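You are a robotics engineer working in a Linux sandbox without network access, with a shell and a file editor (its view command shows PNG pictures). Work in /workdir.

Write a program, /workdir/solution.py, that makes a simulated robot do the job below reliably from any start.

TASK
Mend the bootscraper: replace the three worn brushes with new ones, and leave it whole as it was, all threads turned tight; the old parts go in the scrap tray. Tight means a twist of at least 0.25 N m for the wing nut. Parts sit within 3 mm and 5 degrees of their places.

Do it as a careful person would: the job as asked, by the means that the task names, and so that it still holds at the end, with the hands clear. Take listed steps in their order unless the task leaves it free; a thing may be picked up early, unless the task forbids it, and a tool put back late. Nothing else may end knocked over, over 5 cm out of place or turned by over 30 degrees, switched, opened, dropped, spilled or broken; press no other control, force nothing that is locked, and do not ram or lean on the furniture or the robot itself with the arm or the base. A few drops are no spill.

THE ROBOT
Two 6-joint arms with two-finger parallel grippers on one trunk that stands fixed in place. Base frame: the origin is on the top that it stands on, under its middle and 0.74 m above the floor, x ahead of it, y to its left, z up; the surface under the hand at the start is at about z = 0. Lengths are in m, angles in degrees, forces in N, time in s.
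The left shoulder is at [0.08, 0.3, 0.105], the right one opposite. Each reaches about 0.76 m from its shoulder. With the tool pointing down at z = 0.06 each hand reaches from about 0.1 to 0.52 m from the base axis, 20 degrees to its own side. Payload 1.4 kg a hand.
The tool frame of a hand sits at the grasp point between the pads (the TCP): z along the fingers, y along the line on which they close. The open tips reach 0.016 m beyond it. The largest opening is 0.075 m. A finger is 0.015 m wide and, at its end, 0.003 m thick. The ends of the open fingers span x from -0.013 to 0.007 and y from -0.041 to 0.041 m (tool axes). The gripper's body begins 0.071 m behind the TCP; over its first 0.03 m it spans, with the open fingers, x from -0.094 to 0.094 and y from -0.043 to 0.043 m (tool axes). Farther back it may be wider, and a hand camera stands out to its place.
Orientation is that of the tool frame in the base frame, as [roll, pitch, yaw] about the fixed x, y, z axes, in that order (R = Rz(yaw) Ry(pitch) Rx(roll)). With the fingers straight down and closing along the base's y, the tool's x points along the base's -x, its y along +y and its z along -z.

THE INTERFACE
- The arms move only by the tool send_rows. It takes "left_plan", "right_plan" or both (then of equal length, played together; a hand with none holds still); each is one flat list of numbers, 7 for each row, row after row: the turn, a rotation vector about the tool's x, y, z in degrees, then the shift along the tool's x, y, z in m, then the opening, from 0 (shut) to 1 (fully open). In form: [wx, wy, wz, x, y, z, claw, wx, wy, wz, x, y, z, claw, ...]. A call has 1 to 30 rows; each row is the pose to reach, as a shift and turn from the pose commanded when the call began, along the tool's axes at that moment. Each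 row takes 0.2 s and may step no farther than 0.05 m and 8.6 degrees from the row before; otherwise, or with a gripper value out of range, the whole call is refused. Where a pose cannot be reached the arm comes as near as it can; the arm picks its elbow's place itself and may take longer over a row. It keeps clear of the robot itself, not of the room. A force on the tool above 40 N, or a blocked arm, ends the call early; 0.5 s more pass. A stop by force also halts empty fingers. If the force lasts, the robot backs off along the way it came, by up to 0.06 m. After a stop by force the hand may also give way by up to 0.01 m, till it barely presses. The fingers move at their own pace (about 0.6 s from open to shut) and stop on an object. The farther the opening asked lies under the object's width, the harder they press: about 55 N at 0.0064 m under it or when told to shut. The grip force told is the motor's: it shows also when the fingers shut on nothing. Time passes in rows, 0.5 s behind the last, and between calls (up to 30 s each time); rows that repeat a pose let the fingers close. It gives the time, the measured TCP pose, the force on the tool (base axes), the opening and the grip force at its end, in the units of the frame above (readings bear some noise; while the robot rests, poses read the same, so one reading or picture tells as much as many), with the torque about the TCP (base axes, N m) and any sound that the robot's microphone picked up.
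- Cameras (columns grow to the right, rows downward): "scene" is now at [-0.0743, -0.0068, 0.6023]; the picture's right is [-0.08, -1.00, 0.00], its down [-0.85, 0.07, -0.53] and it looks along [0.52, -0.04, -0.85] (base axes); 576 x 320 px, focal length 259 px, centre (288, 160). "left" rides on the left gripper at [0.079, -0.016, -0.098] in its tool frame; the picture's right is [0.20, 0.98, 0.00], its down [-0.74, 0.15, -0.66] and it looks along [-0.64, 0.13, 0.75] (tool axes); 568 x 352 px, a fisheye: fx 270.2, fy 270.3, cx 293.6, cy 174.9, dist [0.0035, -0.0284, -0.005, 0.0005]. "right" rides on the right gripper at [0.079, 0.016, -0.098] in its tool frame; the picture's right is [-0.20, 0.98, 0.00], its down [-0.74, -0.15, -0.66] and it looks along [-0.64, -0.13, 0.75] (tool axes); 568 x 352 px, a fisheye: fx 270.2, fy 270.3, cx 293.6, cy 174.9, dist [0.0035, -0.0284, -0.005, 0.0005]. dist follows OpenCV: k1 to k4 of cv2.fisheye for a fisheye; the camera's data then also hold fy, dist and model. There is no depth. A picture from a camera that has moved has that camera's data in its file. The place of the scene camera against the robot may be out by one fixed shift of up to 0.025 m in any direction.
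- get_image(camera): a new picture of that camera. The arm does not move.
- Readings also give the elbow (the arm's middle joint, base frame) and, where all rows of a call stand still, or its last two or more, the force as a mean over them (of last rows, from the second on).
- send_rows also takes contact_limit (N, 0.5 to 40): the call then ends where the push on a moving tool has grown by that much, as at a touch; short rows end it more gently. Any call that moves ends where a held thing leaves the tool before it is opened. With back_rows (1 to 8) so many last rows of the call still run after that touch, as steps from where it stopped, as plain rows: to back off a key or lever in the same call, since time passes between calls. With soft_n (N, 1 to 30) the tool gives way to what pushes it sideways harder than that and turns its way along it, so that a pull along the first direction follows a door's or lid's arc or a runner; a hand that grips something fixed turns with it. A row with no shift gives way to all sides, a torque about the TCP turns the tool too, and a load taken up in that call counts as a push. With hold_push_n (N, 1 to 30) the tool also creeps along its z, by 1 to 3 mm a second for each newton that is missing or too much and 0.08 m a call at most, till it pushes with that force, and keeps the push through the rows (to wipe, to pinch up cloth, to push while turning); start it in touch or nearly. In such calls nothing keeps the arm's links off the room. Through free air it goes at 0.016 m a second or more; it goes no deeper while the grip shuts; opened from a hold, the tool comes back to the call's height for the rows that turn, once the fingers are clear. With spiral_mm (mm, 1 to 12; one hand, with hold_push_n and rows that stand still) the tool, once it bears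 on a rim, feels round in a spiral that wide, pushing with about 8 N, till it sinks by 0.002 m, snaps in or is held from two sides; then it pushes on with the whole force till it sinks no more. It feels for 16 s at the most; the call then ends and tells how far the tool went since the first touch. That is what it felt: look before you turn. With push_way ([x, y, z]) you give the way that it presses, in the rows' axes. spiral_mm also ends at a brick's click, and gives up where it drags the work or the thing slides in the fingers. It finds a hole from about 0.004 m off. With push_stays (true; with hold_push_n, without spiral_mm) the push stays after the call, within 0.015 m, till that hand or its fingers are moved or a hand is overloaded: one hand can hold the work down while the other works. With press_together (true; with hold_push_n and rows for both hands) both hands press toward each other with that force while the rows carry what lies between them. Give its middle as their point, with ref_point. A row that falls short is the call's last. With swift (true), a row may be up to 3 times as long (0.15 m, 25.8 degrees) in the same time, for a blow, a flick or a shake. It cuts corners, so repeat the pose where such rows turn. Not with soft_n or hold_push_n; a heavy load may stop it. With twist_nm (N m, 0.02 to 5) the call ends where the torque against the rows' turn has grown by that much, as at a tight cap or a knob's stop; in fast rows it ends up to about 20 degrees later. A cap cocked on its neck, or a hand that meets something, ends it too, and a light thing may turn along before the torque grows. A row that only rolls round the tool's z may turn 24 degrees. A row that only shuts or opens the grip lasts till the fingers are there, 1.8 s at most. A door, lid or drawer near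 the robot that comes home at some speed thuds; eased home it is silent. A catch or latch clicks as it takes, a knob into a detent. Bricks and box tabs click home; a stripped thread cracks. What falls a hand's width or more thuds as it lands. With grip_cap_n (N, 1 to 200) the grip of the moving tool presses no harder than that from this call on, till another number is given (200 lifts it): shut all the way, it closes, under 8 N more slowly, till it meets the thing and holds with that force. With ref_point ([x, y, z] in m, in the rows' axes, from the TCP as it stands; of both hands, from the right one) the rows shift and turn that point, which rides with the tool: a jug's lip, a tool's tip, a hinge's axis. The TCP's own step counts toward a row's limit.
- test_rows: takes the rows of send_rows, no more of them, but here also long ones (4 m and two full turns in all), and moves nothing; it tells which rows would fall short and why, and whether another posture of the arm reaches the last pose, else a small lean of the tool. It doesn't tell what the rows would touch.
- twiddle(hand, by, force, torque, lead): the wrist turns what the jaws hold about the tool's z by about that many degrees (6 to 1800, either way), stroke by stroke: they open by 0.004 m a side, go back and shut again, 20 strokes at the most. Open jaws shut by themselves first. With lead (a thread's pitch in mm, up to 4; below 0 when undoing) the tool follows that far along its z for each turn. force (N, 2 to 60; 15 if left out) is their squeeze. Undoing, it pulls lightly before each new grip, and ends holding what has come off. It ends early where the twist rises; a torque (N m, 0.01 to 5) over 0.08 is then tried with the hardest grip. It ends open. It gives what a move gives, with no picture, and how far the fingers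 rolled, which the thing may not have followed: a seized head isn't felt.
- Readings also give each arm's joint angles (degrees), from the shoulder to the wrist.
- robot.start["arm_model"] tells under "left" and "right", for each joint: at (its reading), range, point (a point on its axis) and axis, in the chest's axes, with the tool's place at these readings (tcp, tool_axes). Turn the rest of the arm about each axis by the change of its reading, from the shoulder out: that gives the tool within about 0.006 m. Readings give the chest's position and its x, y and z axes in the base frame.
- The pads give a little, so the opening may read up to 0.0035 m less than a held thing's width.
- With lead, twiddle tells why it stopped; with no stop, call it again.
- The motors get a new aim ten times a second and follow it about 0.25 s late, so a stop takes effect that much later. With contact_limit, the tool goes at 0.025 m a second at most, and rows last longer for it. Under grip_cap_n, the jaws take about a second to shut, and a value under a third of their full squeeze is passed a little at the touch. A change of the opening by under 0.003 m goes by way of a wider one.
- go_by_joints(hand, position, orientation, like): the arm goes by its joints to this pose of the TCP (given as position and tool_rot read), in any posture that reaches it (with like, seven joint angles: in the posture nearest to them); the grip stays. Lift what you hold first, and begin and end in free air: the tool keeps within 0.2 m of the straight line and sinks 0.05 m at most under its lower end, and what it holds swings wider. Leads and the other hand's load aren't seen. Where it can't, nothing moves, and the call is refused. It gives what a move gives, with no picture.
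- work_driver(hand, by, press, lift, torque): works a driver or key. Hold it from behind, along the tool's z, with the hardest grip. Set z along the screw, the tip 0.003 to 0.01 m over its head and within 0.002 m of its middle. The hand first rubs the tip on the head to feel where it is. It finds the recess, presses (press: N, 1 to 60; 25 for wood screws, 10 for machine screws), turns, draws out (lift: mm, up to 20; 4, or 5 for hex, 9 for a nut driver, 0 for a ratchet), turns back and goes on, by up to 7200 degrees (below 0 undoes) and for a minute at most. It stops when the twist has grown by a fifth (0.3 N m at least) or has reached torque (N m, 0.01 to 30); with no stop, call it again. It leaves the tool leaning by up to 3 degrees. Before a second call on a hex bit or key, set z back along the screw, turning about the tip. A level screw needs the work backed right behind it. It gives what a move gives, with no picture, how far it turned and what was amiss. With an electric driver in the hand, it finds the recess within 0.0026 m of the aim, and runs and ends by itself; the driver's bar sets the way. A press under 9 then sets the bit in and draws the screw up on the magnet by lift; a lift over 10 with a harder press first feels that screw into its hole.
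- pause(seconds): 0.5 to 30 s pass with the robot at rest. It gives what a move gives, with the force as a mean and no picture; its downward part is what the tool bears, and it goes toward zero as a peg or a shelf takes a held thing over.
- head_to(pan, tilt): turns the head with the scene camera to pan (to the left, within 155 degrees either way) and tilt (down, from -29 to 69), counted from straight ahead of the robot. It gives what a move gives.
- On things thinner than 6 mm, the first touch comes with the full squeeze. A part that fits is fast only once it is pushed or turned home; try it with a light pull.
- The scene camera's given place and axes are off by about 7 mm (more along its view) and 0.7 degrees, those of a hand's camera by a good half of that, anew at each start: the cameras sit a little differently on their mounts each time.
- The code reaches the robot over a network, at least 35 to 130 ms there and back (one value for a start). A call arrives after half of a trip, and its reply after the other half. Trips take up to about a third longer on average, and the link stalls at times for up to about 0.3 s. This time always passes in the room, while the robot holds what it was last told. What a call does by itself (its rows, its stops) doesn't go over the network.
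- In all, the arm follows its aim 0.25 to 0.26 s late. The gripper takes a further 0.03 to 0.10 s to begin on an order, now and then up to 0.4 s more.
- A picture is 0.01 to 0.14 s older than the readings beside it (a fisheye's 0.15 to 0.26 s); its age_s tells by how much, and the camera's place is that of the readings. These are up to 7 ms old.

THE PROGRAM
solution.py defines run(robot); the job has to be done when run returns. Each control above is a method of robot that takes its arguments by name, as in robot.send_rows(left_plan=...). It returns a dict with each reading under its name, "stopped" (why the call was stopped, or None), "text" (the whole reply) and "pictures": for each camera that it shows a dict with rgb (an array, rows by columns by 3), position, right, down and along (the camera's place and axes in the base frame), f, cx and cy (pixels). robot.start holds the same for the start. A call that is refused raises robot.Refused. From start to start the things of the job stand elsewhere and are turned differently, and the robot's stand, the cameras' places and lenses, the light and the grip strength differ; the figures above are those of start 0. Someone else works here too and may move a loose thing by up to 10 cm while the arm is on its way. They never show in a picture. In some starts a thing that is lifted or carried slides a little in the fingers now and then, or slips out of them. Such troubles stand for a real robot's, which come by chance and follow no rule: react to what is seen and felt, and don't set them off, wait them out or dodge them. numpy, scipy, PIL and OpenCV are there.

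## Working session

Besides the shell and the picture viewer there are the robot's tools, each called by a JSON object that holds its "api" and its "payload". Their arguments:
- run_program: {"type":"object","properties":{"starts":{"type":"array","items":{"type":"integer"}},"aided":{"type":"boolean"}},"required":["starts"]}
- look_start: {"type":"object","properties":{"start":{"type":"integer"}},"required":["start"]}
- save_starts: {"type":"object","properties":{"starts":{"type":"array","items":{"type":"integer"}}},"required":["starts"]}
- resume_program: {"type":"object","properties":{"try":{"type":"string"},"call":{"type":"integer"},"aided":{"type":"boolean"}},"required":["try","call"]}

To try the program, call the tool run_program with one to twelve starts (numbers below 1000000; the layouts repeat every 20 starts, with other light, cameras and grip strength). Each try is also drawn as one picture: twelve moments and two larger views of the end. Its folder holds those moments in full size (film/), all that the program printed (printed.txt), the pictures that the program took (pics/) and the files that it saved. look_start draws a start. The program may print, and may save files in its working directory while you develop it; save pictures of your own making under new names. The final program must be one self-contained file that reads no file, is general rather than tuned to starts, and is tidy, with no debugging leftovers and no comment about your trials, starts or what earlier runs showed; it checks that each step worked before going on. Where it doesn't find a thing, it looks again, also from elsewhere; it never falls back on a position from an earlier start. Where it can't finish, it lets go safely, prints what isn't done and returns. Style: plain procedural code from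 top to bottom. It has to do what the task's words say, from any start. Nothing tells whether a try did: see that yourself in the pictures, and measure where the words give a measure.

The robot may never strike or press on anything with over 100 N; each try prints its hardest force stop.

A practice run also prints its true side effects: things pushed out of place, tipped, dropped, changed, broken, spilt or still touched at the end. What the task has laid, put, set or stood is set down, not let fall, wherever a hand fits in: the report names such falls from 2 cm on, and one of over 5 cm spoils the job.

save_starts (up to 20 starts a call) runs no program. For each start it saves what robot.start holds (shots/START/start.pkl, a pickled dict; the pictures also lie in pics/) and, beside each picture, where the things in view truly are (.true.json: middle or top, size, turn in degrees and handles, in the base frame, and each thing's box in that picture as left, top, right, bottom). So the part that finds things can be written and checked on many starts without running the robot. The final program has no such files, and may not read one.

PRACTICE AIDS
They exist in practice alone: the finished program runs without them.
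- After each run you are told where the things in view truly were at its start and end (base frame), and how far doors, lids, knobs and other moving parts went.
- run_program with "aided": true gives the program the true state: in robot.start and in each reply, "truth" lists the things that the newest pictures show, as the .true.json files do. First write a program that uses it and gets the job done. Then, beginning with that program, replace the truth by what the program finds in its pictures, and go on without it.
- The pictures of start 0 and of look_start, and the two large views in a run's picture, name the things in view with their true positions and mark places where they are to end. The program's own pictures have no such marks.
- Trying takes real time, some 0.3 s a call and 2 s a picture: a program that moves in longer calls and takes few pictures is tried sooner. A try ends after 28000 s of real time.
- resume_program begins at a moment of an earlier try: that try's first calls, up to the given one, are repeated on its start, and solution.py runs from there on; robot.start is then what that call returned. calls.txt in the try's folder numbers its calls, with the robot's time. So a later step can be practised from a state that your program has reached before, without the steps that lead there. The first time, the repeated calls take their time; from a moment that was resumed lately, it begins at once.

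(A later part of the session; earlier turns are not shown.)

{"api": "run_program", "payload": {"starts": [60,61,62,66,69,73,74,55,78,79,68,65], "aided": true}}

```text
start 60: the program ran to its end; ended at 1020 s after 659 calls; force stops 0; side effects: none; picture: runs/018_start60/film.png
truly, at the start (base frame, m): green sole brush middle [0.144, 0.125, 0.019], turned -178.0 degrees; green sole brush middle [0.315, 0.211, 0.019], turned -88.0 degrees; green sole brush middle [0.505, 0.229, 0.019], turned 151.0 degrees; black side brush middle [0.385, -0.022, 0.054], turned 90.0 degrees; black side brush middle [0.385, -0.193, 0.054], turned -90.0 degrees; wing nut middle [0.385, -0.006, 0.097], turned -90.0 degrees; wing nut middle [0.385, -0.209, 0.097], turned -90.0 degrees; worn brush middle [0.323, -0.108, 0.027], turned -90.0 degrees; worn brush middle [0.385, -0.108, 0.027], turned -90.0 degrees; worn brush middle [0.447, -0.108, 0.027], turned -90.0 degrees; scrap top [0.395, -0.408, 0.004], turned -90.0 degrees; scrap tray middle [0.395, -0.408, 0.018], turned -90.0 degrees; bootscraper base middle [0.385, -0.108, 0.05], turned -90.0 degrees; leaflet middle [0.639, -0.107, 0.133], turned -90.0 degrees
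truly, at the end (base frame, m): green sole brush middle [0.447, -0.107, 0.027], turned 90.0 degrees; green sole brush middle [0.385, -0.108, 0.027], turned -90.0 degrees; green sole brush middle [0.322, -0.107, 0.027], turned 90.0 degrees; black side brush middle [0.385, -0.022, 0.054], turned 89.0 degrees; black side brush middle [0.385, -0.193, 0.054], turned -90.0 degrees; wing nut middle [0.385, -0.006, 0.097], turned -152.0 degrees; wing nut middle [0.385, -0.21, 0.097], turned 2.0 degrees; worn brush middle [0.394, -0.469, 0.023], turned 179.0 degrees; worn brush middle [0.394, -0.409, 0.023], turned -180.0 degrees; worn brush middle [0.398, -0.346, 0.023], turned -180.0 degrees; scrap top [0.395, -0.411, 0.004], turned -90.0 degrees; scrap tray middle [0.395, -0.411, 0.018], turned -90.0 degrees; bootscraper base middle [0.385, -0.108, 0.05], turned -90.0 degrees
Done: the new brushes are in, both wing nuts are tight, and the worn brushes are in the tray.

start 61: the program ran to its end; ended at 1086 s after 761 calls; force stops 0; side effects: none; picture: runs/018_start61/film.png
truly, at the start (base frame, m): green sole brush middle [0.21, 0.168, 0.019], turned 160.0 degrees; green sole brush middle [0.374, 0.199, 0.019], turned -98.0 degrees; green sole brush middle [0.578, 0.259, 0.019], turned -163.0 degrees; black side brush middle [0.385, -0.022, 0.054], turned 90.0 degrees; black side brush middle [0.385, -0.193, 0.054], turned -90.0 degrees; wing nut middle [0.385, -0.006, 0.097], turned -90.0 degrees; wing nut middle [0.385, -0.209, 0.097], turned -90.0 degrees; worn brush middle [0.323, -0.108, 0.027], turned -90.0 degrees; worn brush middle [0.385, -0.108, 0.027], turned -90.0 degrees; worn brush middle [0.447, -0.108, 0.027], turned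 -90.0 degrees; scrap top [0.395, -0.408, 0.004], turned -90.0 degrees; scrap tray middle [0.395, -0.408, 0.018], turned -90.0 degrees; bootscraper base middle [0.385, -0.108, 0.05], turned -90.0 degrees; leaflet middle [0.639, -0.126, 0.133], turned -88.0 degrees
truly, at the end (base frame, m): green sole brush middle [0.447, -0.107, 0.027], turned -90.0 degrees; green sole brush middle [0.385, -0.107, 0.027], turned 90.0 degrees; green sole brush middle [0.323, -0.107, 0.027], turned 90.0 degrees; black side brush middle [0.385, -0.022, 0.054], turned 90.0 degrees; black side brush middle [0.384, -0.193, 0.054], turned -90.0 degrees; wing nut middle [0.385, -0.006, 0.097], turned -166.0 degrees; wing nut middle [0.385, -0.21, 0.097], turned 176.0 degrees; worn brush middle [0.397, -0.466, 0.023], turned -180.0 degrees; worn brush middle [0.395, -0.407, 0.023], turned 180.0 degrees; worn brush middle [0.399, -0.344, 0.023], turned -180.0 degrees; scrap top [0.395, -0.411, 0.004], turned -90.0 degrees; scrap tray middle [0.395, -0.411, 0.018], turned -90.0 degrees; bootscraper base middle [0.385, -0.108, 0.05], turned -90.0 degrees
Trying again: the left wing nut did not go down into its place
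Trying again: the left wing nut did not go down into its place
Done: the new brushes are in, both wing nuts are tight, and the worn brushes are in the tray.

start 62: the program ran to its end; ended at 1090 s after 730 calls; force stops 0; side effects: none; picture: runs/018_start62/film.png
truly, at the start (base frame, m): green sole brush middle [0.251, 0.257, 0.019], turned -167.0 degrees; green sole brush middle [0.418, 0.327, 0.019], turned -93.0 degrees; green sole brush middle [0.485, 0.283, 0.019], turned -89.0 degrees; black side brush middle [0.385, 0.078, 0.054], turned 90.0 degrees; black side brush middle [0.385, -0.093, 0.054], turned -90.0 degrees; wing nut middle [0.385, 0.094, 0.097], turned -90.0 degrees; wing nut middle [0.385, -0.109, 0.097], turned -90.0 degrees; worn brush middle [0.323, -0.008, 0.027], turned -90.0 degrees; worn brush middle [0.385, -0.008, 0.027], turned -90.0 degrees; worn brush middle [0.447, -0.008, 0.027], turned -90.0 degrees; scrap top [0.395, -0.308, 0.004], turned -90.0 degrees; scrap tray middle [0.395, -0.308, 0.018], turned -90.0 degrees; bootscraper base middle [0.385, -0.008, 0.05], turned -90.0 degrees; leaflet middle [0.631, -0.003, 0.133], turned -93.0 degrees
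truly, at the end (base frame, m): green sole brush middle [0.447, -0.007, 0.027], turned 90.0 degrees; green sole brush middle [0.385, -0.007, 0.027], turned -90.0 degrees; green sole brush middle [0.323, -0.008, 0.027], turned -90.0 degrees; black side brush middle [0.384, 0.079, 0.054], turned 90.0 degrees; black side brush middle [0.385, -0.094, 0.054], turned -90.0 degrees; wing nut middle [0.385, 0.094, 0.097], turned -48.0 degrees; wing nut middle [0.385, -0.11, 0.097], turned -165.0 degrees; worn brush middle [0.394, -0.367, 0.023], turned 180.0 degrees; worn brush middle [0.394, -0.308, 0.023], turned -180.0 degrees; worn brush middle [0.397, -0.244, 0.023], turned -180.0 degrees; scrap top [0.395, -0.308, 0.004], turned -90.0 degrees; scrap tray middle [0.395, -0.308, 0.018], turned -90.0 degrees; table tennis ball middle [0.115, -0.788, 0.028], turned 90.0 degrees; drinks bottle middle [0.38, -0.798, 0.077], turned -90.0 degrees; kit caddy middle [0.28, -0.842, 0.023], turned -90.0 degrees; table tennis ball middle [0.115, -0.858, 0.028], turned 90.0 degrees
Trying again: the new brush 3 sits askew
Trying again: the right side brush did not go down into its place
Trying again: the right side brush did not go down into its place
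Done: the new brushes are in, both wing nuts are tight, and the worn brushes are in the tray.

start 66: the program ran to its end; ended at 997 s after 662 calls; force stops 0; side effects: none; picture: runs/018_start66/film.png
truly, at the start (base frame, m): green sole brush middle [0.377, 0.13, 0.019], turned 6.0 degrees; green sole brush middle [0.267, 0.269, 0.019], turned -177.0 degrees; green sole brush middle [0.479, 0.266, 0.019], turned -40.0 degrees; black side brush middle [0.385, -0.022, 0.054], turned 90.0 degrees; black side brush middle [0.385, -0.193, 0.054], turned -90.0 degrees; wing nut middle [0.385, -0.006, 0.097], turned -90.0 degrees; wing nut middle [0.385, -0.209, 0.097], turned -90.0 degrees; worn brush middle [0.323, -0.108, 0.027], turned -90.0 degrees; worn brush middle [0.385, -0.108, 0.027], turned -90.0 degrees; worn brush middle [0.447, -0.108, 0.027], turned -90.0 degrees; scrap top [0.395, -0.408, 0.004], turned -90.0 degrees; scrap tray middle [0.395, -0.408, 0.018], turned -90.0 degrees; bootscraper base middle [0.385, -0.108, 0.05], turned -90.0 degrees; leaflet middle [0.633, -0.169, 0.133], turned -91.0 degrees
truly, at the end (base frame, m): green sole brush middle [0.385, -0.108, 0.027], turned 90.0 degrees; green sole brush middle [0.447, -0.107, 0.027], turned 90.0 degrees; green sole brush middle [0.323, -0.108, 0.027], turned -90.0 degrees; black side brush middle [0.385, -0.022, 0.054], turned 91.0 degrees; black side brush middle [0.384, -0.193, 0.054], turned -90.0 degrees; wing nut middle [0.385, -0.006, 0.097], turned -152.0 degrees; wing nut middle [0.385, -0.21, 0.097], turned -178.0 degrees; worn brush middle [0.394, -0.467, 0.023], turned 180.0 degrees; worn brush middle [0.392, -0.407, 0.023], turned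 180.0 degrees; worn brush middle [0.398, -0.344, 0.023], turned 180.0 degrees; scrap top [0.395, -0.408, 0.004], turned -90.0 degrees; scrap tray middle [0.395, -0.408, 0.018], turned -90.0 degrees; bootscraper base middle [0.385, -0.108, 0.05], turned -90.0 degrees
Trying again: the right side brush was not at its place
Done: the new brushes are in, both wing nuts are tight, and the worn brushes are in the tray.

start 69: the program ran to its end; ended at 1017 s after 656 calls; force stops 0; side effects: none; picture: runs/018_start69/film.png
truly, at the start (base frame, m): green sole brush middle [0.247, 0.24, 0.019], turned -34.0 degrees; green sole brush middle [0.392, 0.241, 0.019], turned -85.0 degrees; green sole brush middle [0.539, 0.33, 0.019], turned -97.0 degrees; black side brush middle [0.385, 0.078, 0.054], turned 90.0 degrees; black side brush middle [0.385, -0.093, 0.054], turned -90.0 degrees; wing nut middle [0.385, 0.094, 0.097], turned -90.0 degrees; wing nut middle [0.385, -0.109, 0.097], turned -90.0 degrees; worn brush middle [0.323, -0.008, 0.027], turned -90.0 degrees; worn brush middle [0.385, -0.008, 0.027], turned -90.0 degrees; worn brush middle [0.447, -0.008, 0.027], turned -90.0 degrees; scrap top [0.395, -0.308, 0.004], turned -90.0 degrees; scrap tray middle [0.395, -0.308, 0.018], turned -90.0 degrees; bootscraper base middle [0.385, -0.008, 0.05], turned -90.0 degrees; leaflet middle [0.646, -0.028, 0.133], turned -91.0 degrees
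truly, at the end (base frame, m): green sole brush middle [0.447, -0.007, 0.027], turned -90.0 degrees; green sole brush middle [0.385, -0.008, 0.027], turned -90.0 degrees; green sole brush middle [0.323, -0.008, 0.027], turned -90.0 degrees; black side brush middle [0.385, 0.079, 0.054], turned 90.0 degrees; black side brush middle [0.385, -0.093, 0.054], turned -89.0 degrees; wing nut middle [0.385, 0.094, 0.097], turned -47.0 degrees; wing nut middle [0.385, -0.11, 0.097], turned -166.0 degrees; worn brush middle [0.394, -0.37, 0.023], turned -180.0 degrees; worn brush middle [0.394, -0.309, 0.023], turned 180.0 degrees; worn brush middle [0.395, -0.247, 0.023], turned 179.0 degrees; scrap top [0.395, -0.311, 0.004], turned -90.0 degrees; scrap tray middle [0.395, -0.311, 0.018], turned -90.0 degrees; table tennis ball middle [0.115, -0.788, 0.028], turned 90.0 degrees; drinks bottle middle [0.38, -0.798, 0.077], turned -90.0 degrees; kit caddy middle [0.28, -0.842, 0.023], turned -90.0 degrees; table tennis ball middle [0.115, -0.858, 0.028], turned 90.0 degrees
Trying again: the tray was not at its place
Done: the new brushes are in, both wing nuts are tight, and the worn brushes are in the tray.

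start 73: the program ran to its end; ended at 846 s after 532 calls; force stops 0; side effects: none; picture: runs/018_start73/film.png
truly, at the start (base frame, m): green sole brush middle [0.146, 0.113, 0.019], turned -61.0 degrees; green sole brush middle [0.42, 0.172, 0.019], turned 80.0 degrees; green sole brush middle [0.644, 0.198, 0.019], turned -62.0 degrees; black side brush middle [0.385, -0.022, 0.054], turned 90.0 degrees; black side brush middle [0.385, -0.193, 0.054], turned -90.0 degrees; wing nut middle [0.385, -0.006, 0.097], turned -90.0 degrees; wing nut middle [0.385, -0.209, 0.097], turned -90.0 degrees; worn brush middle [0.323, -0.108, 0.027], turned -90.0 degrees; worn brush middle [0.385, -0.108, 0.027], turned -90.0 degrees; worn brush middle [0.447, -0.108, 0.027], turned -90.0 degrees; scrap top [0.395, -0.408, 0.004], turned -90.0 degrees; scrap tray middle [0.395, -0.408, 0.018], turned -90.0 degrees; bootscraper base middle [0.385, -0.108, 0.05], turned -90.0 degrees; leaflet middle [0.64, -0.129, 0.133], turned -91.0 degrees
truly, at the end (base frame, m): green sole brush middle [0.447, -0.107, 0.027], turned -90.0 degrees; green sole brush middle [0.385, -0.108, 0.027], turned 90.0 degrees; green sole brush middle [0.692, 0.208, 0.019], turned -75.0 degrees; black side brush middle [0.187, -0.165, 0.032], turned -180.0 degrees; black side brush middle [0.1, -0.546, 0.032], turned 91.0 degrees; wing nut middle [0.279, -0.596, 0.011], turned 75.0 degrees; wing nut middle [0.194, -0.453, 0.011], turned -3.0 degrees; worn brush middle [0.395, -0.467, 0.023], turned 180.0 degrees; worn brush middle [0.396, -0.407, 0.023], turned 180.0 degrees; worn brush middle [0.397, -0.344, 0.023], turned -180.0 degrees; scrap top [0.395, -0.41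, 0.004], turned -90.0 degrees; scrap tray middle [0.395, -0.41, 0.018], turned -90.0 degrees; leaflet middle [0.64, -0.129, 0.133], turned -91.0 degrees; bootscraper base middle [0.385, -0.108, 0.05], turned -90.0 degrees
Trying again: no hand can take hold of the new brush 3
Trying again: no hand can take hold of the new brush 3
Trying again: no hand can take hold of the new brush 3
Trying again: the fingers did not close on the new brush 3
Trying again: the fingers did not close on the new brush 3
Trying again: the fingers did not close on the new brush 3
Trying again: the fingers did not close on the new brush 3
Trying again: the fingers did not close on the new brush 3
Trying again: the fingers did not close on the new brush 3
Trying again: the fingers did not close on the new brush 3
Trying again: the fingers did not close on the new brush 3
Trying again: the fingers did not close on the new brush 3
Trying again: the fingers did not close on the new brush 3
Trying again: the fingers did not close on the new brush 3
Trying again: the fingers did not close on the new brush 3

start 74: the program ran to its end; ended at 934 s after 611 calls; force stops 0; side effects: none; picture: runs/018_start74/film.png
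truly, at the start (base frame, m): green sole brush middle [0.195, 0.166, 0.019], turned 55.0 degrees; green sole brush middle [0.343, 0.154, 0.019], turned -96.0 degrees; green sole brush middle [0.528, 0.107, 0.019], turned -17.0 degrees; black side brush middle [0.385, -0.022, 0.054], turned 90.0 degrees; black side brush middle [0.385, -0.193, 0.054], turned -90.0 degrees; wing nut middle [0.385, -0.006, 0.097], turned -90.0 degrees; wing nut middle [0.385, -0.209, 0.097], turned -90.0 degrees; worn brush middle [0.323, -0.108, 0.027], turned -90.0 degrees; worn brush middle [0.385, -0.108, 0.027], turned -90.0 degrees; worn brush middle [0.447, -0.108, 0.027], turned -90.0 degrees; scrap top [0.395, -0.408, 0.004], turned -90.0 degrees; scrap tray middle [0.395, -0.408, 0.018], turned -90.0 degrees; bootscraper base middle [0.385, -0.108, 0.05], turned -90.0 degrees; leaflet middle [0.632, -0.217, 0.133], turned -89.0 degrees
truly, at the end (base frame, m): green sole brush middle [0.446, -0.107, 0.027], turned 90.0 degrees; green sole brush middle [0.385, -0.107, 0.027], turned -90.0 degrees; green sole brush middle [0.323, -0.108, 0.027], turned -90.0 degrees; black side brush middle [0.385, -0.022, 0.054], turned 90.0 degrees; black side brush middle [0.384, -0.194, 0.054], turned -90.0 degrees; wing nut middle [0.385, -0.006, 0.097], turned -150.0 degrees; wing nut middle [0.385, -0.21, 0.097], turned -178.0 degrees; worn brush middle [0.393, -0.465, 0.023], turned 180.0 degrees; worn brush middle [0.396, -0.406, 0.023], turned -180.0 degrees; worn brush middle [0.397, -0.341, 0.023], turned 180.0 degrees; scrap top [0.395, -0.408, 0.004], turned -90.0 degrees; scrap tray middle [0.395, -0.408, 0.018], turned -90.0 degrees; bootscraper base middle [0.385, -0.108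, 0.05], turned -90.0 degrees
Done: the new brushes are in, both wing nuts are tight, and the worn brushes are in the tray.

start 55: the program ran to its end; ended at 1104 s after 786 calls; force stops 0; side effects: none; picture: runs/018_start55/film.png
truly, at the start (base frame, m): green sole brush middle [0.188, 0.234, 0.019], turned -75.0 degrees; green sole brush middle [0.358, 0.104, 0.019], turned 7.0 degrees; green sole brush middle [0.572, 0.198, 0.019], turned -43.0 degrees; black side brush middle [0.335, -0.022, 0.054], turned 90.0 degrees; black side brush middle [0.335, -0.193, 0.054], turned -90.0 degrees; wing nut middle [0.335, -0.006, 0.097], turned -90.0 degrees; wing nut middle [0.335, -0.209, 0.097], turned -90.0 degrees; worn brush middle [0.273, -0.108, 0.027], turned -90.0 degrees; worn brush middle [0.335, -0.108, 0.027], turned -90.0 degrees; worn brush middle [0.397, -0.108, 0.027], turned -90.0 degrees; scrap top [0.345, -0.408, 0.004], turned -90.0 degrees; scrap tray middle [0.345, -0.408, 0.018], turned -90.0 degrees; leaflet middle [0.576, -0.228, 0.133], turned -92.0 degrees; bootscraper base middle [0.335, -0.108, 0.05], turned -90.0 degrees
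truly, at the end (base frame, m): green sole brush middle [0.397, -0.107, 0.027], turned -90.0 degrees; green sole brush middle [0.335, -0.107, 0.027], turned 90.0 degrees; green sole brush middle [0.273, -0.108, 0.027], turned -90.0 degrees; black side brush middle [0.335, -0.022, 0.054], turned 90.0 degrees; black side brush middle [0.334, -0.194, 0.054], turned -90.0 degrees; wing nut middle [0.335, -0.005, 0.097], turned -144.0 degrees; wing nut middle [-0.028, -0.384, 0.011], turned -165.0 degrees; worn brush middle [0.344, -0.466, 0.023], turned 179.0 degrees; worn brush middle [0.345, -0.407, 0.023], turned 180.0 degrees; worn brush middle [0.345, -0.343, 0.023], turned -180.0 degrees; scrap top [0.345, -0.409, 0.004], turned -90.0 degrees; scrap tray middle [0.345, -0.409, 0.018], turned -90.0 degrees; bootscraper base middle [0.335, -0.107, 0.05], turned -90.0 degrees; leaflet middle [0.576, -0.228, 0.133], turned -92.0 degrees
Trying again: the new brush 2 did not go down into its place
Trying again: the new brush 2 did not go down into its place
Trying again: the left wing nut did not go down into its place
Trying again: the left wing nut did not go down into its place
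Trying again: the right wing nut was not at its place
Stopped, because the right wing nut is nowhere to be seen. Not done: the right wing nut is not tightened.

start 78: the program ran to its end; ended at 1009 s after 642 calls; force stops 0; side effects: none; picture: runs/018_start78/film.png
truly, at the start (base frame, m): green sole brush middle [0.179, 0.181, 0.019], turned 34.0 degrees; green sole brush middle [0.327, 0.219, 0.019], turned -103.0 degrees; green sole brush middle [0.463, 0.331, 0.019], turned -66.0 degrees; black side brush middle [0.335, 0.028, 0.054], turned 90.0 degrees; black side brush middle [0.335, -0.143, 0.054], turned -90.0 degrees; wing nut middle [0.335, 0.044, 0.097], turned -90.0 degrees; wing nut middle [0.335, -0.159, 0.097], turned -90.0 degrees; worn brush middle [0.273, -0.058, 0.027], turned -90.0 degrees; worn brush middle [0.335, -0.058, 0.027], turned -90.0 degrees; worn brush middle [0.397, -0.058, 0.027], turned -90.0 degrees; scrap top [0.345, -0.358, 0.004], turned -90.0 degrees; scrap tray middle [0.345, -0.358, 0.018], turned -90.0 degrees; bootscraper base middle [0.335, -0.058, 0.05], turned -90.0 degrees; leaflet middle [0.577, -0.025, 0.133], turned -87.0 degrees
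truly, at the end (base frame, m): green sole brush middle [0.397, -0.057, 0.027], turned -90.0 degrees; green sole brush middle [0.335, -0.057, 0.027], turned 90.0 degrees; green sole brush middle [0.273, -0.058, 0.027], turned -90.0 degrees; black side brush middle [0.335, 0.029, 0.054], turned 90.0 degrees; black side brush middle [0.334, -0.144, 0.054], turned -90.0 degrees; wing nut middle [0.335, 0.044, 0.097], turned -56.0 degrees; wing nut middle [0.335, -0.16, 0.097], turned -164.0 degrees; worn brush middle [0.345, -0.419, 0.023], turned -180.0 degrees; worn brush middle [0.344, -0.357, 0.023], turned 180.0 degrees; worn brush middle [0.345, -0.295, 0.023], turned 180.0 degrees; scrap top [0.345, -0.36, 0.004], turned -90.0 degrees; scrap tray middle [0.345, -0.36, 0.018], turned -90.0 degrees; table tennis ball middle [0.065, -0.838, 0.028], turned 90.0 degrees; bootscraper base middle [0.335, -0.058, 0.05], turned -90.0 degrees
Done: the new brushes are in, both wing nuts are tight, and the worn brushes are in the tray.

start 79: the program ran to its end; ended at 1517 s after 1151 calls; force stops 0; side effects: none; picture: runs/018_start79/film.png
truly, at the start (base frame, m): green sole brush middle [0.183, 0.159, 0.019], turned 107.0 degrees; green sole brush middle [0.355, 0.212, 0.019], turned -68.0 degrees; green sole brush middle [0.532, 0.23, 0.019], turned -171.0 degrees; black side brush middle [0.335, -0.022, 0.054], turned 90.0 degrees; black side brush middle [0.335, -0.193, 0.054], turned -90.0 degrees; wing nut middle [0.335, -0.006, 0.097], turned -90.0 degrees; wing nut middle [0.335, -0.209, 0.097], turned -90.0 degrees; worn brush middle [0.273, -0.108, 0.027], turned -90.0 degrees; worn brush middle [0.335, -0.108, 0.027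], turned -90.0 degrees; worn brush middle [0.397, -0.108, 0.027], turned -90.0 degrees; scrap top [0.345, -0.408, 0.004], turned -90.0 degrees; scrap tray middle [0.345, -0.408, 0.018], turned -90.0 degrees; bootscraper base middle [0.335, -0.108, 0.05], turned -90.0 degrees; leaflet middle [0.573, -0.125, 0.133], turned -88.0 degrees
truly, at the end (base frame, m): green sole brush middle [0.396, -0.107, 0.027], turned 90.0 degrees; green sole brush middle [0.335, -0.108, 0.027], turned -90.0 degrees; green sole brush middle [0.273, -0.107, 0.027], turned 90.0 degrees; black side brush middle [0.335, -0.022, 0.054], turned 90.0 degrees; black side brush middle [0.09, -0.545, 0.032], turned 135.0 degrees; wing nut middle [0.154, -0.15, 0.011], turned 132.0 degrees; worn brush middle [0.348, -0.467, 0.023], turned -180.0 degrees; worn brush middle [0.341, -0.408, 0.023], turned 180.0 degrees; worn brush middle [0.347, -0.345, 0.023], turned 180.0 degrees; scrap top [0.345, -0.411, 0.004], turned -90.0 degrees; scrap tray middle [0.345, -0.411, 0.018], turned -90.0 degrees; bootscraper base middle [0.335, -0.107, 0.05], turned -90.0 degrees
Trying again: the new brush 1 has shifted in the fingers
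Trying again: the left wing nut did not go down into its place
Trying again: the left wing nut has shifted in the fingers
Trying again: the left wing nut did not go down into its place
Trying again: the left wing nut did not go down into its place
Trying again: no hand can take hold of the left wing nut
Trying again: the left wing nut did not go down into its place
Trying again: the left wing nut did not go down into its place
Trying again: the left wing nut did not go down into its place
Trying again: the left wing nut did not go down into its place
Trying again: no hand can take hold of the left wing nut
Stopped, because the left wing nut could not be brought to its place. Not done: the right side brush is not on the base; the left wing nut is not tightened; the right wing nut is not tightened.

start 68: the program ran to its end; ended at 1086 s after 742 calls; force stops 0; side effects: none; picture: runs/018_start68/film.png
truly, at the start (base frame, m): green sole brush middle [0.164, 0.496, 0.019], turned 64.0 degrees; green sole brush middle [0.327, 0.456, 0.019], turned -101.0 degrees; green sole brush middle [0.452, 0.489, 0.019], turned -85.0 degrees; black side brush middle [0.385, 0.278, 0.054], turned 90.0 degrees; black side brush middle [0.385, 0.107, 0.054], turned -90.0 degrees; wing nut middle [0.385, 0.294, 0.097], turned -90.0 degrees; wing nut middle [0.385, 0.091, 0.097], turned -90.0 degrees; worn brush middle [0.323, 0.192, 0.027], turned -90.0 degrees; worn brush middle [0.385, 0.192, 0.027], turned -90.0 degrees; worn brush middle [0.447, 0.192, 0.027], turned -90.0 degrees; scrap top [0.395, -0.108, 0.004], turned -90.0 degrees; bootscraper base middle [0.385, 0.192, 0.05], turned -90.0 degrees; scrap tray middle [0.395, -0.108, 0.018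], turned -90.0 degrees; leaflet middle [0.627, 0.269, 0.133], turned -91.0 degrees; drinks bottle middle [0.38, -0.598, 0.077], turned -90.0 degrees; kit caddy middle [0.28, -0.642, 0.023], turned -90.0 degrees
truly, at the end (base frame, m): green sole brush middle [0.446, 0.192, 0.027], turned 90.0 degrees; green sole brush middle [0.385, 0.192, 0.027], turned 90.0 degrees; green sole brush middle [0.323, 0.193, 0.027], turned 90.0 degrees; black side brush middle [0.384, 0.278, 0.054], turned 90.0 degrees; black side brush middle [0.384, 0.106, 0.054], turned -90.0 degrees; wing nut middle [0.385, 0.295, 0.097], turned -15.0 degrees; wing nut middle [0.385, 0.091, 0.097], turned -46.0 degrees; worn brush middle [0.394, -0.165, 0.023], turned 179.0 degrees; worn brush middle [0.393, -0.105, 0.023], turned 0.0 degrees; worn brush middle [0.395, -0.043, 0.023], turned 0.0 degrees; scrap top [0.395, -0.108, 0.004], turned -90.0 degrees; scrap tray middle [0.395, -0.108, 0.018], turned -90.0 degrees; table tennis ball middle [0.115, -0.588, 0.028], turned 90.0 degrees; bootscraper base middle [0.385, 0.193, 0.05], turned -90.0 degrees; drinks bottle middle [0.38, -0.598, 0.077], turned -90.0 degrees; kit caddy middle [0.28, -0.642, 0.023], turned -90.0 degrees
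Trying again: the worn brush 1 was not at its place
Trying again: the fingers did not get down beside the worn brush 1
Trying again: the fingers did not get down beside the worn brush 1
Trying again: the fingers did not get down beside the worn brush 1
Trying again: the tray was not at its place
Done: the new brushes are in, both wing nuts are tight, and the worn brushes are in the tray.

start 65: the program ran to its end; ended at 372 s after 249 calls; force stops 0; side effects: bb nut0 is still touched; picture: runs/018_start65/film.png
truly, at the start (base frame, m): green sole brush middle [0.157, 0.119, 0.019], turned -67.0 degrees; green sole brush middle [0.284, 0.233, 0.019], turned -85.0 degrees; green sole brush middle [0.467, 0.264, 0.019], turned -173.0 degrees; black side brush middle [0.335, 0.028, 0.054], turned 90.0 degrees; black side brush middle [0.335, -0.143, 0.054], turned -90.0 degrees; wing nut middle [0.335, 0.044, 0.097], turned -90.0 degrees; wing nut middle [0.335, -0.159, 0.097], turned -90.0 degrees; worn brush middle [0.273, -0.058, 0.027], turned -90.0 degrees; worn brush middle [0.335, -0.058, 0.027], turned -90.0 degrees; worn brush middle [0.397, -0.058, 0.027], turned -90.0 degrees; scrap top [0.345, -0.358, 0.004], turned -90.0 degrees; scrap tray middle [0.345, -0.358, 0.018], turned -90.0 degrees; bootscraper base middle [0.335, -0.058, 0.05], turned -90.0 degrees; leaflet middle [0.584, -0.049, 0.133], turned -93.0 degrees
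truly, at the end (base frame, m): green sole brush middle [0.157, 0.119, 0.019], turned -67.0 degrees; green sole brush middle [0.284, 0.233, 0.019], turned -85.0 degrees; green sole brush middle [0.467, 0.264, 0.019], turned -173.0 degrees; black side brush middle [0.335, 0.028, 0.054], turned 90.0 degrees; black side brush middle [0.096, -0.516, 0.032], turned -90.0 degrees; wing nut middle [0.124, 0.439, 0.031], turned 6.0 degrees; wing nut middle [0.256, -0.532, 0.011], turned 178.0 degrees; worn brush middle [0.273, -0.058, 0.027], turned -90.0 degrees; worn brush middle [0.335, -0.058, 0.027], turned -90.0 degrees; worn brush middle [0.397, -0.058, 0.027], turned -90.0 degrees; scrap top [0.345, -0.358, 0.004], turned -90.0 degrees; scrap tray middle [0.345, -0.358, 0.018], turned -90.0 degrees; bootscraper base middle [0.335, -0.058, 0.05], turned -90.0 degrees; drinks bottle middle [0.33, -0.848, 0.077], turned -90.0 degrees; table tennis ball middle [0.065, -0.838, 0.028], turned 90.0 degrees
Trying again: the base was not at its place
Trying again: the left arm was held up on its way
Trying again: the left arm was held up on its way
Trying again: the left arm was held up on its way
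Trying again: the left arm was held up on its way
Trying again: the left arm was held up on its way
Trying again: the left arm was held up on its way
Trying again: the left arm was held up on its way
Trying again: the left arm was held up on its way
Trying again: the left arm was held up on its way
Trying again: the left arm was held up on its way
Trying again: the left arm was held up on its way
Trying again: the left arm was held up on its way
Trying again: the left arm was held up on its way
Trying again: the left arm was held up on its way
```

```bash
cd /workdir/runs; grep -n -E "STEP|TROUBLE|PARK" 018_start65/log.txt | head -20; n=$(grep -n "held up" 018_start65/log.txt | head -1 | cut -d: -f1); sed -n "$((n-14)),$((n+14))p" 018_start65/log.txt | cut -c1-230
```

```text
3:STEP 1 call 0 survey () cpu 1
51:STEP 2 call 15 take_off_nut ('right',) cpu 8
59:TROUBLE the base was not at its place
176:  PARK right wing nut [ 260. -540.] room 0.02
191:STEP 3 call 99 bring ('right side brush',) cpu 14
217:  PARK right side brush [ 100. -540.] room 0.02
236:STEP 4 call 122 take_off_nut ('left',) cpu 16
352:  PARK left wing nut [ 80. 480.] room 0.02
356:TROUBLE the left arm was held up on its way
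358:  PARK left wing nut [ 80. 480.] room 0.02
362:TROUBLE the left arm was held up on its way
364:  PARK left wing nut [ 80. 480.] room 0.02
368:TROUBLE the left arm was held up on its way
370:  PARK left wing nut [ 80. 480.] room 0.02
374:TROUBLE the left arm was held up on its way
376:  PARK left wing nut [ 80. 480.] room 0.02
380:TROUBLE the left arm was held up on its way
382:  PARK left wing nut [ 80. 480.] room 0.02
386:TROUBLE the left arm was held up on its way
388:  PARK left wing nut [ 80. 480.] room 0.02
  rose 2.0 h 7.4
t309 c190 l [333.7  42.3 113.4] yaw 47.0 z [6.5 7.2] lag [ 0.   0.2  1.5 -0.2 -0.1 -0.8] F [-1.1  1.9 -1.9] Mz -0.05 gap 75.0 0.0 {'grip_cap_n': 200}  
t312 c191 l [336.2  45.1 111.9] yaw -132.7 z [-7.3 -6.9] lag [-0.3 -0.4  0.5 -0.2  0.2  0.5] F [-0.4  0.3 -0.8] Mz 0.03 gap 75.0 0.2 {'swift': True}  
t313 c192 l [335.9  44.4 112.1] yaw -132.8 z [-7.4 -7. ] lag [-0.3 -0.3  0.3 -0.1  0.1  0.5] F [-0.3  0.5  1. ] Mz 0.03 gap 15.4 59.5 {'grip_cap_n': 200}  
t316 c193 l [334.1  37.6 121.9] yaw 47.4 z [7.7 6. ] lag [ 0.5 -0.6  0.9 -0.4 -0.2 -0.3] F [-5.5  5.1 -3.7] Mz -0.05 gap 15.4 58.7 {'swift': True}  
      TRUE left wing nut [335.  38. 114.] 56.0 1 est-true [ 0.1  4.8 -9. ] -9.0 base [0.335, -0.058] -90.0 est-true [ 0.4 -0.7]
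  rose 9.7 h 8.0
t317 c194 l [333.8  38.8 139.8] yaw 47.5 z [7.4 6.3] lag [ 0.3 -0.7  1.1 -0.5 -0.2 -0. ] F [-3.   2.3 -2.3] Mz -0.02 gap 15.4 58.4   
    off [-0.3  1.2 -2.1] [0.3 0.3 0.2]
  TEST [ 77. 468.  20.] every row is in reach
  PARK left wing nut [ 80. 480.] room 0.02
 travel cost 3.38 top 141 lack 0 rows 19
t322 c196 l [151.4 454.9  41.9] yaw -2.5 z [ 9.4 -1.3] lag [24.7 -0.8 -0.9 -1.2  1.4 22.3] F [-1.2 -1.3  0.2] Mz 0.01 gap 15.4 58.9  stopped in row 18 (left hand): the arm was blocked; the commanded pose is now the measured one {'
t324 c197 l [269.4 441.5  42.2] yaw -0.0 z [10.1  0.4] lag [-0.1  0.1  0.1  0.  -0.2 -0.1] F [-2.4 -0.4 -0.4] Mz -0.07 gap 15.4 59.4   
TROUBLE the left arm was held up on its way
  TEST [ 77. 468.  20.] every row is in reach
  PARK left wing nut [ 80. 480.] room 0.02
 travel cost 0.62 top 42 lack 0 rows 7
t327 c200 l [152.6 456.6  43.2] yaw -2.3 z [ 9.  -0.9] lag [25.2 -0.4 -1.4 -1.2  1.9 23.1] F [ 0.6 -2.1  0.2] Mz -0.01 gap 15.4 59.2  stopped in row 6 (left hand): the arm was blocked; the commanded pose is now the measured one {'
t328 c201 l [271.1 443.7  42. ] yaw -0.1 z [10.5  0.9] lag [-0.4 -0.6  0.7 -0.3 -0.3 -0.5] F [-3.7 -2.  -1.3] Mz -0.08 gap 15.4 59.1   {'the left forearm leant on something, up to 10 N': ''}
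TROUBLE the left arm was held up on its way
  TEST [ 77. 468.  20.] every row is in reach
  PARK left wing nut [ 80. 480.] room 0.02
 travel cost 0.62 top 43 lack 0 rows 7
t331 c204 l [173.5 459.9  42.5] yaw -0.4 z [ 9.6 -0.1] lag [29.5  2.2 -3.  -3.8  2.3 29.3] F [-1.  -1.5 -0.3] Mz -0.03 gap 15.4 59.0  stopped in row 5 (left hand): the arm was blocked; the commanded pose is now the measured one {'
t332 c205 l [274.1 444.5  40.6] yaw -0.0 z [10.6  1.1] lag [-0.1  0.   0.4 -0.1 -0.4 -0.1] F [-3.  -0.9 -1.3] Mz -0.07 gap 15.4 58.8   
TROUBLE the left arm was held up on its way
  TEST [ 77. 468.  20.] every row is in reach
  PARK left wing nut [ 80. 480.] room 0.02
```

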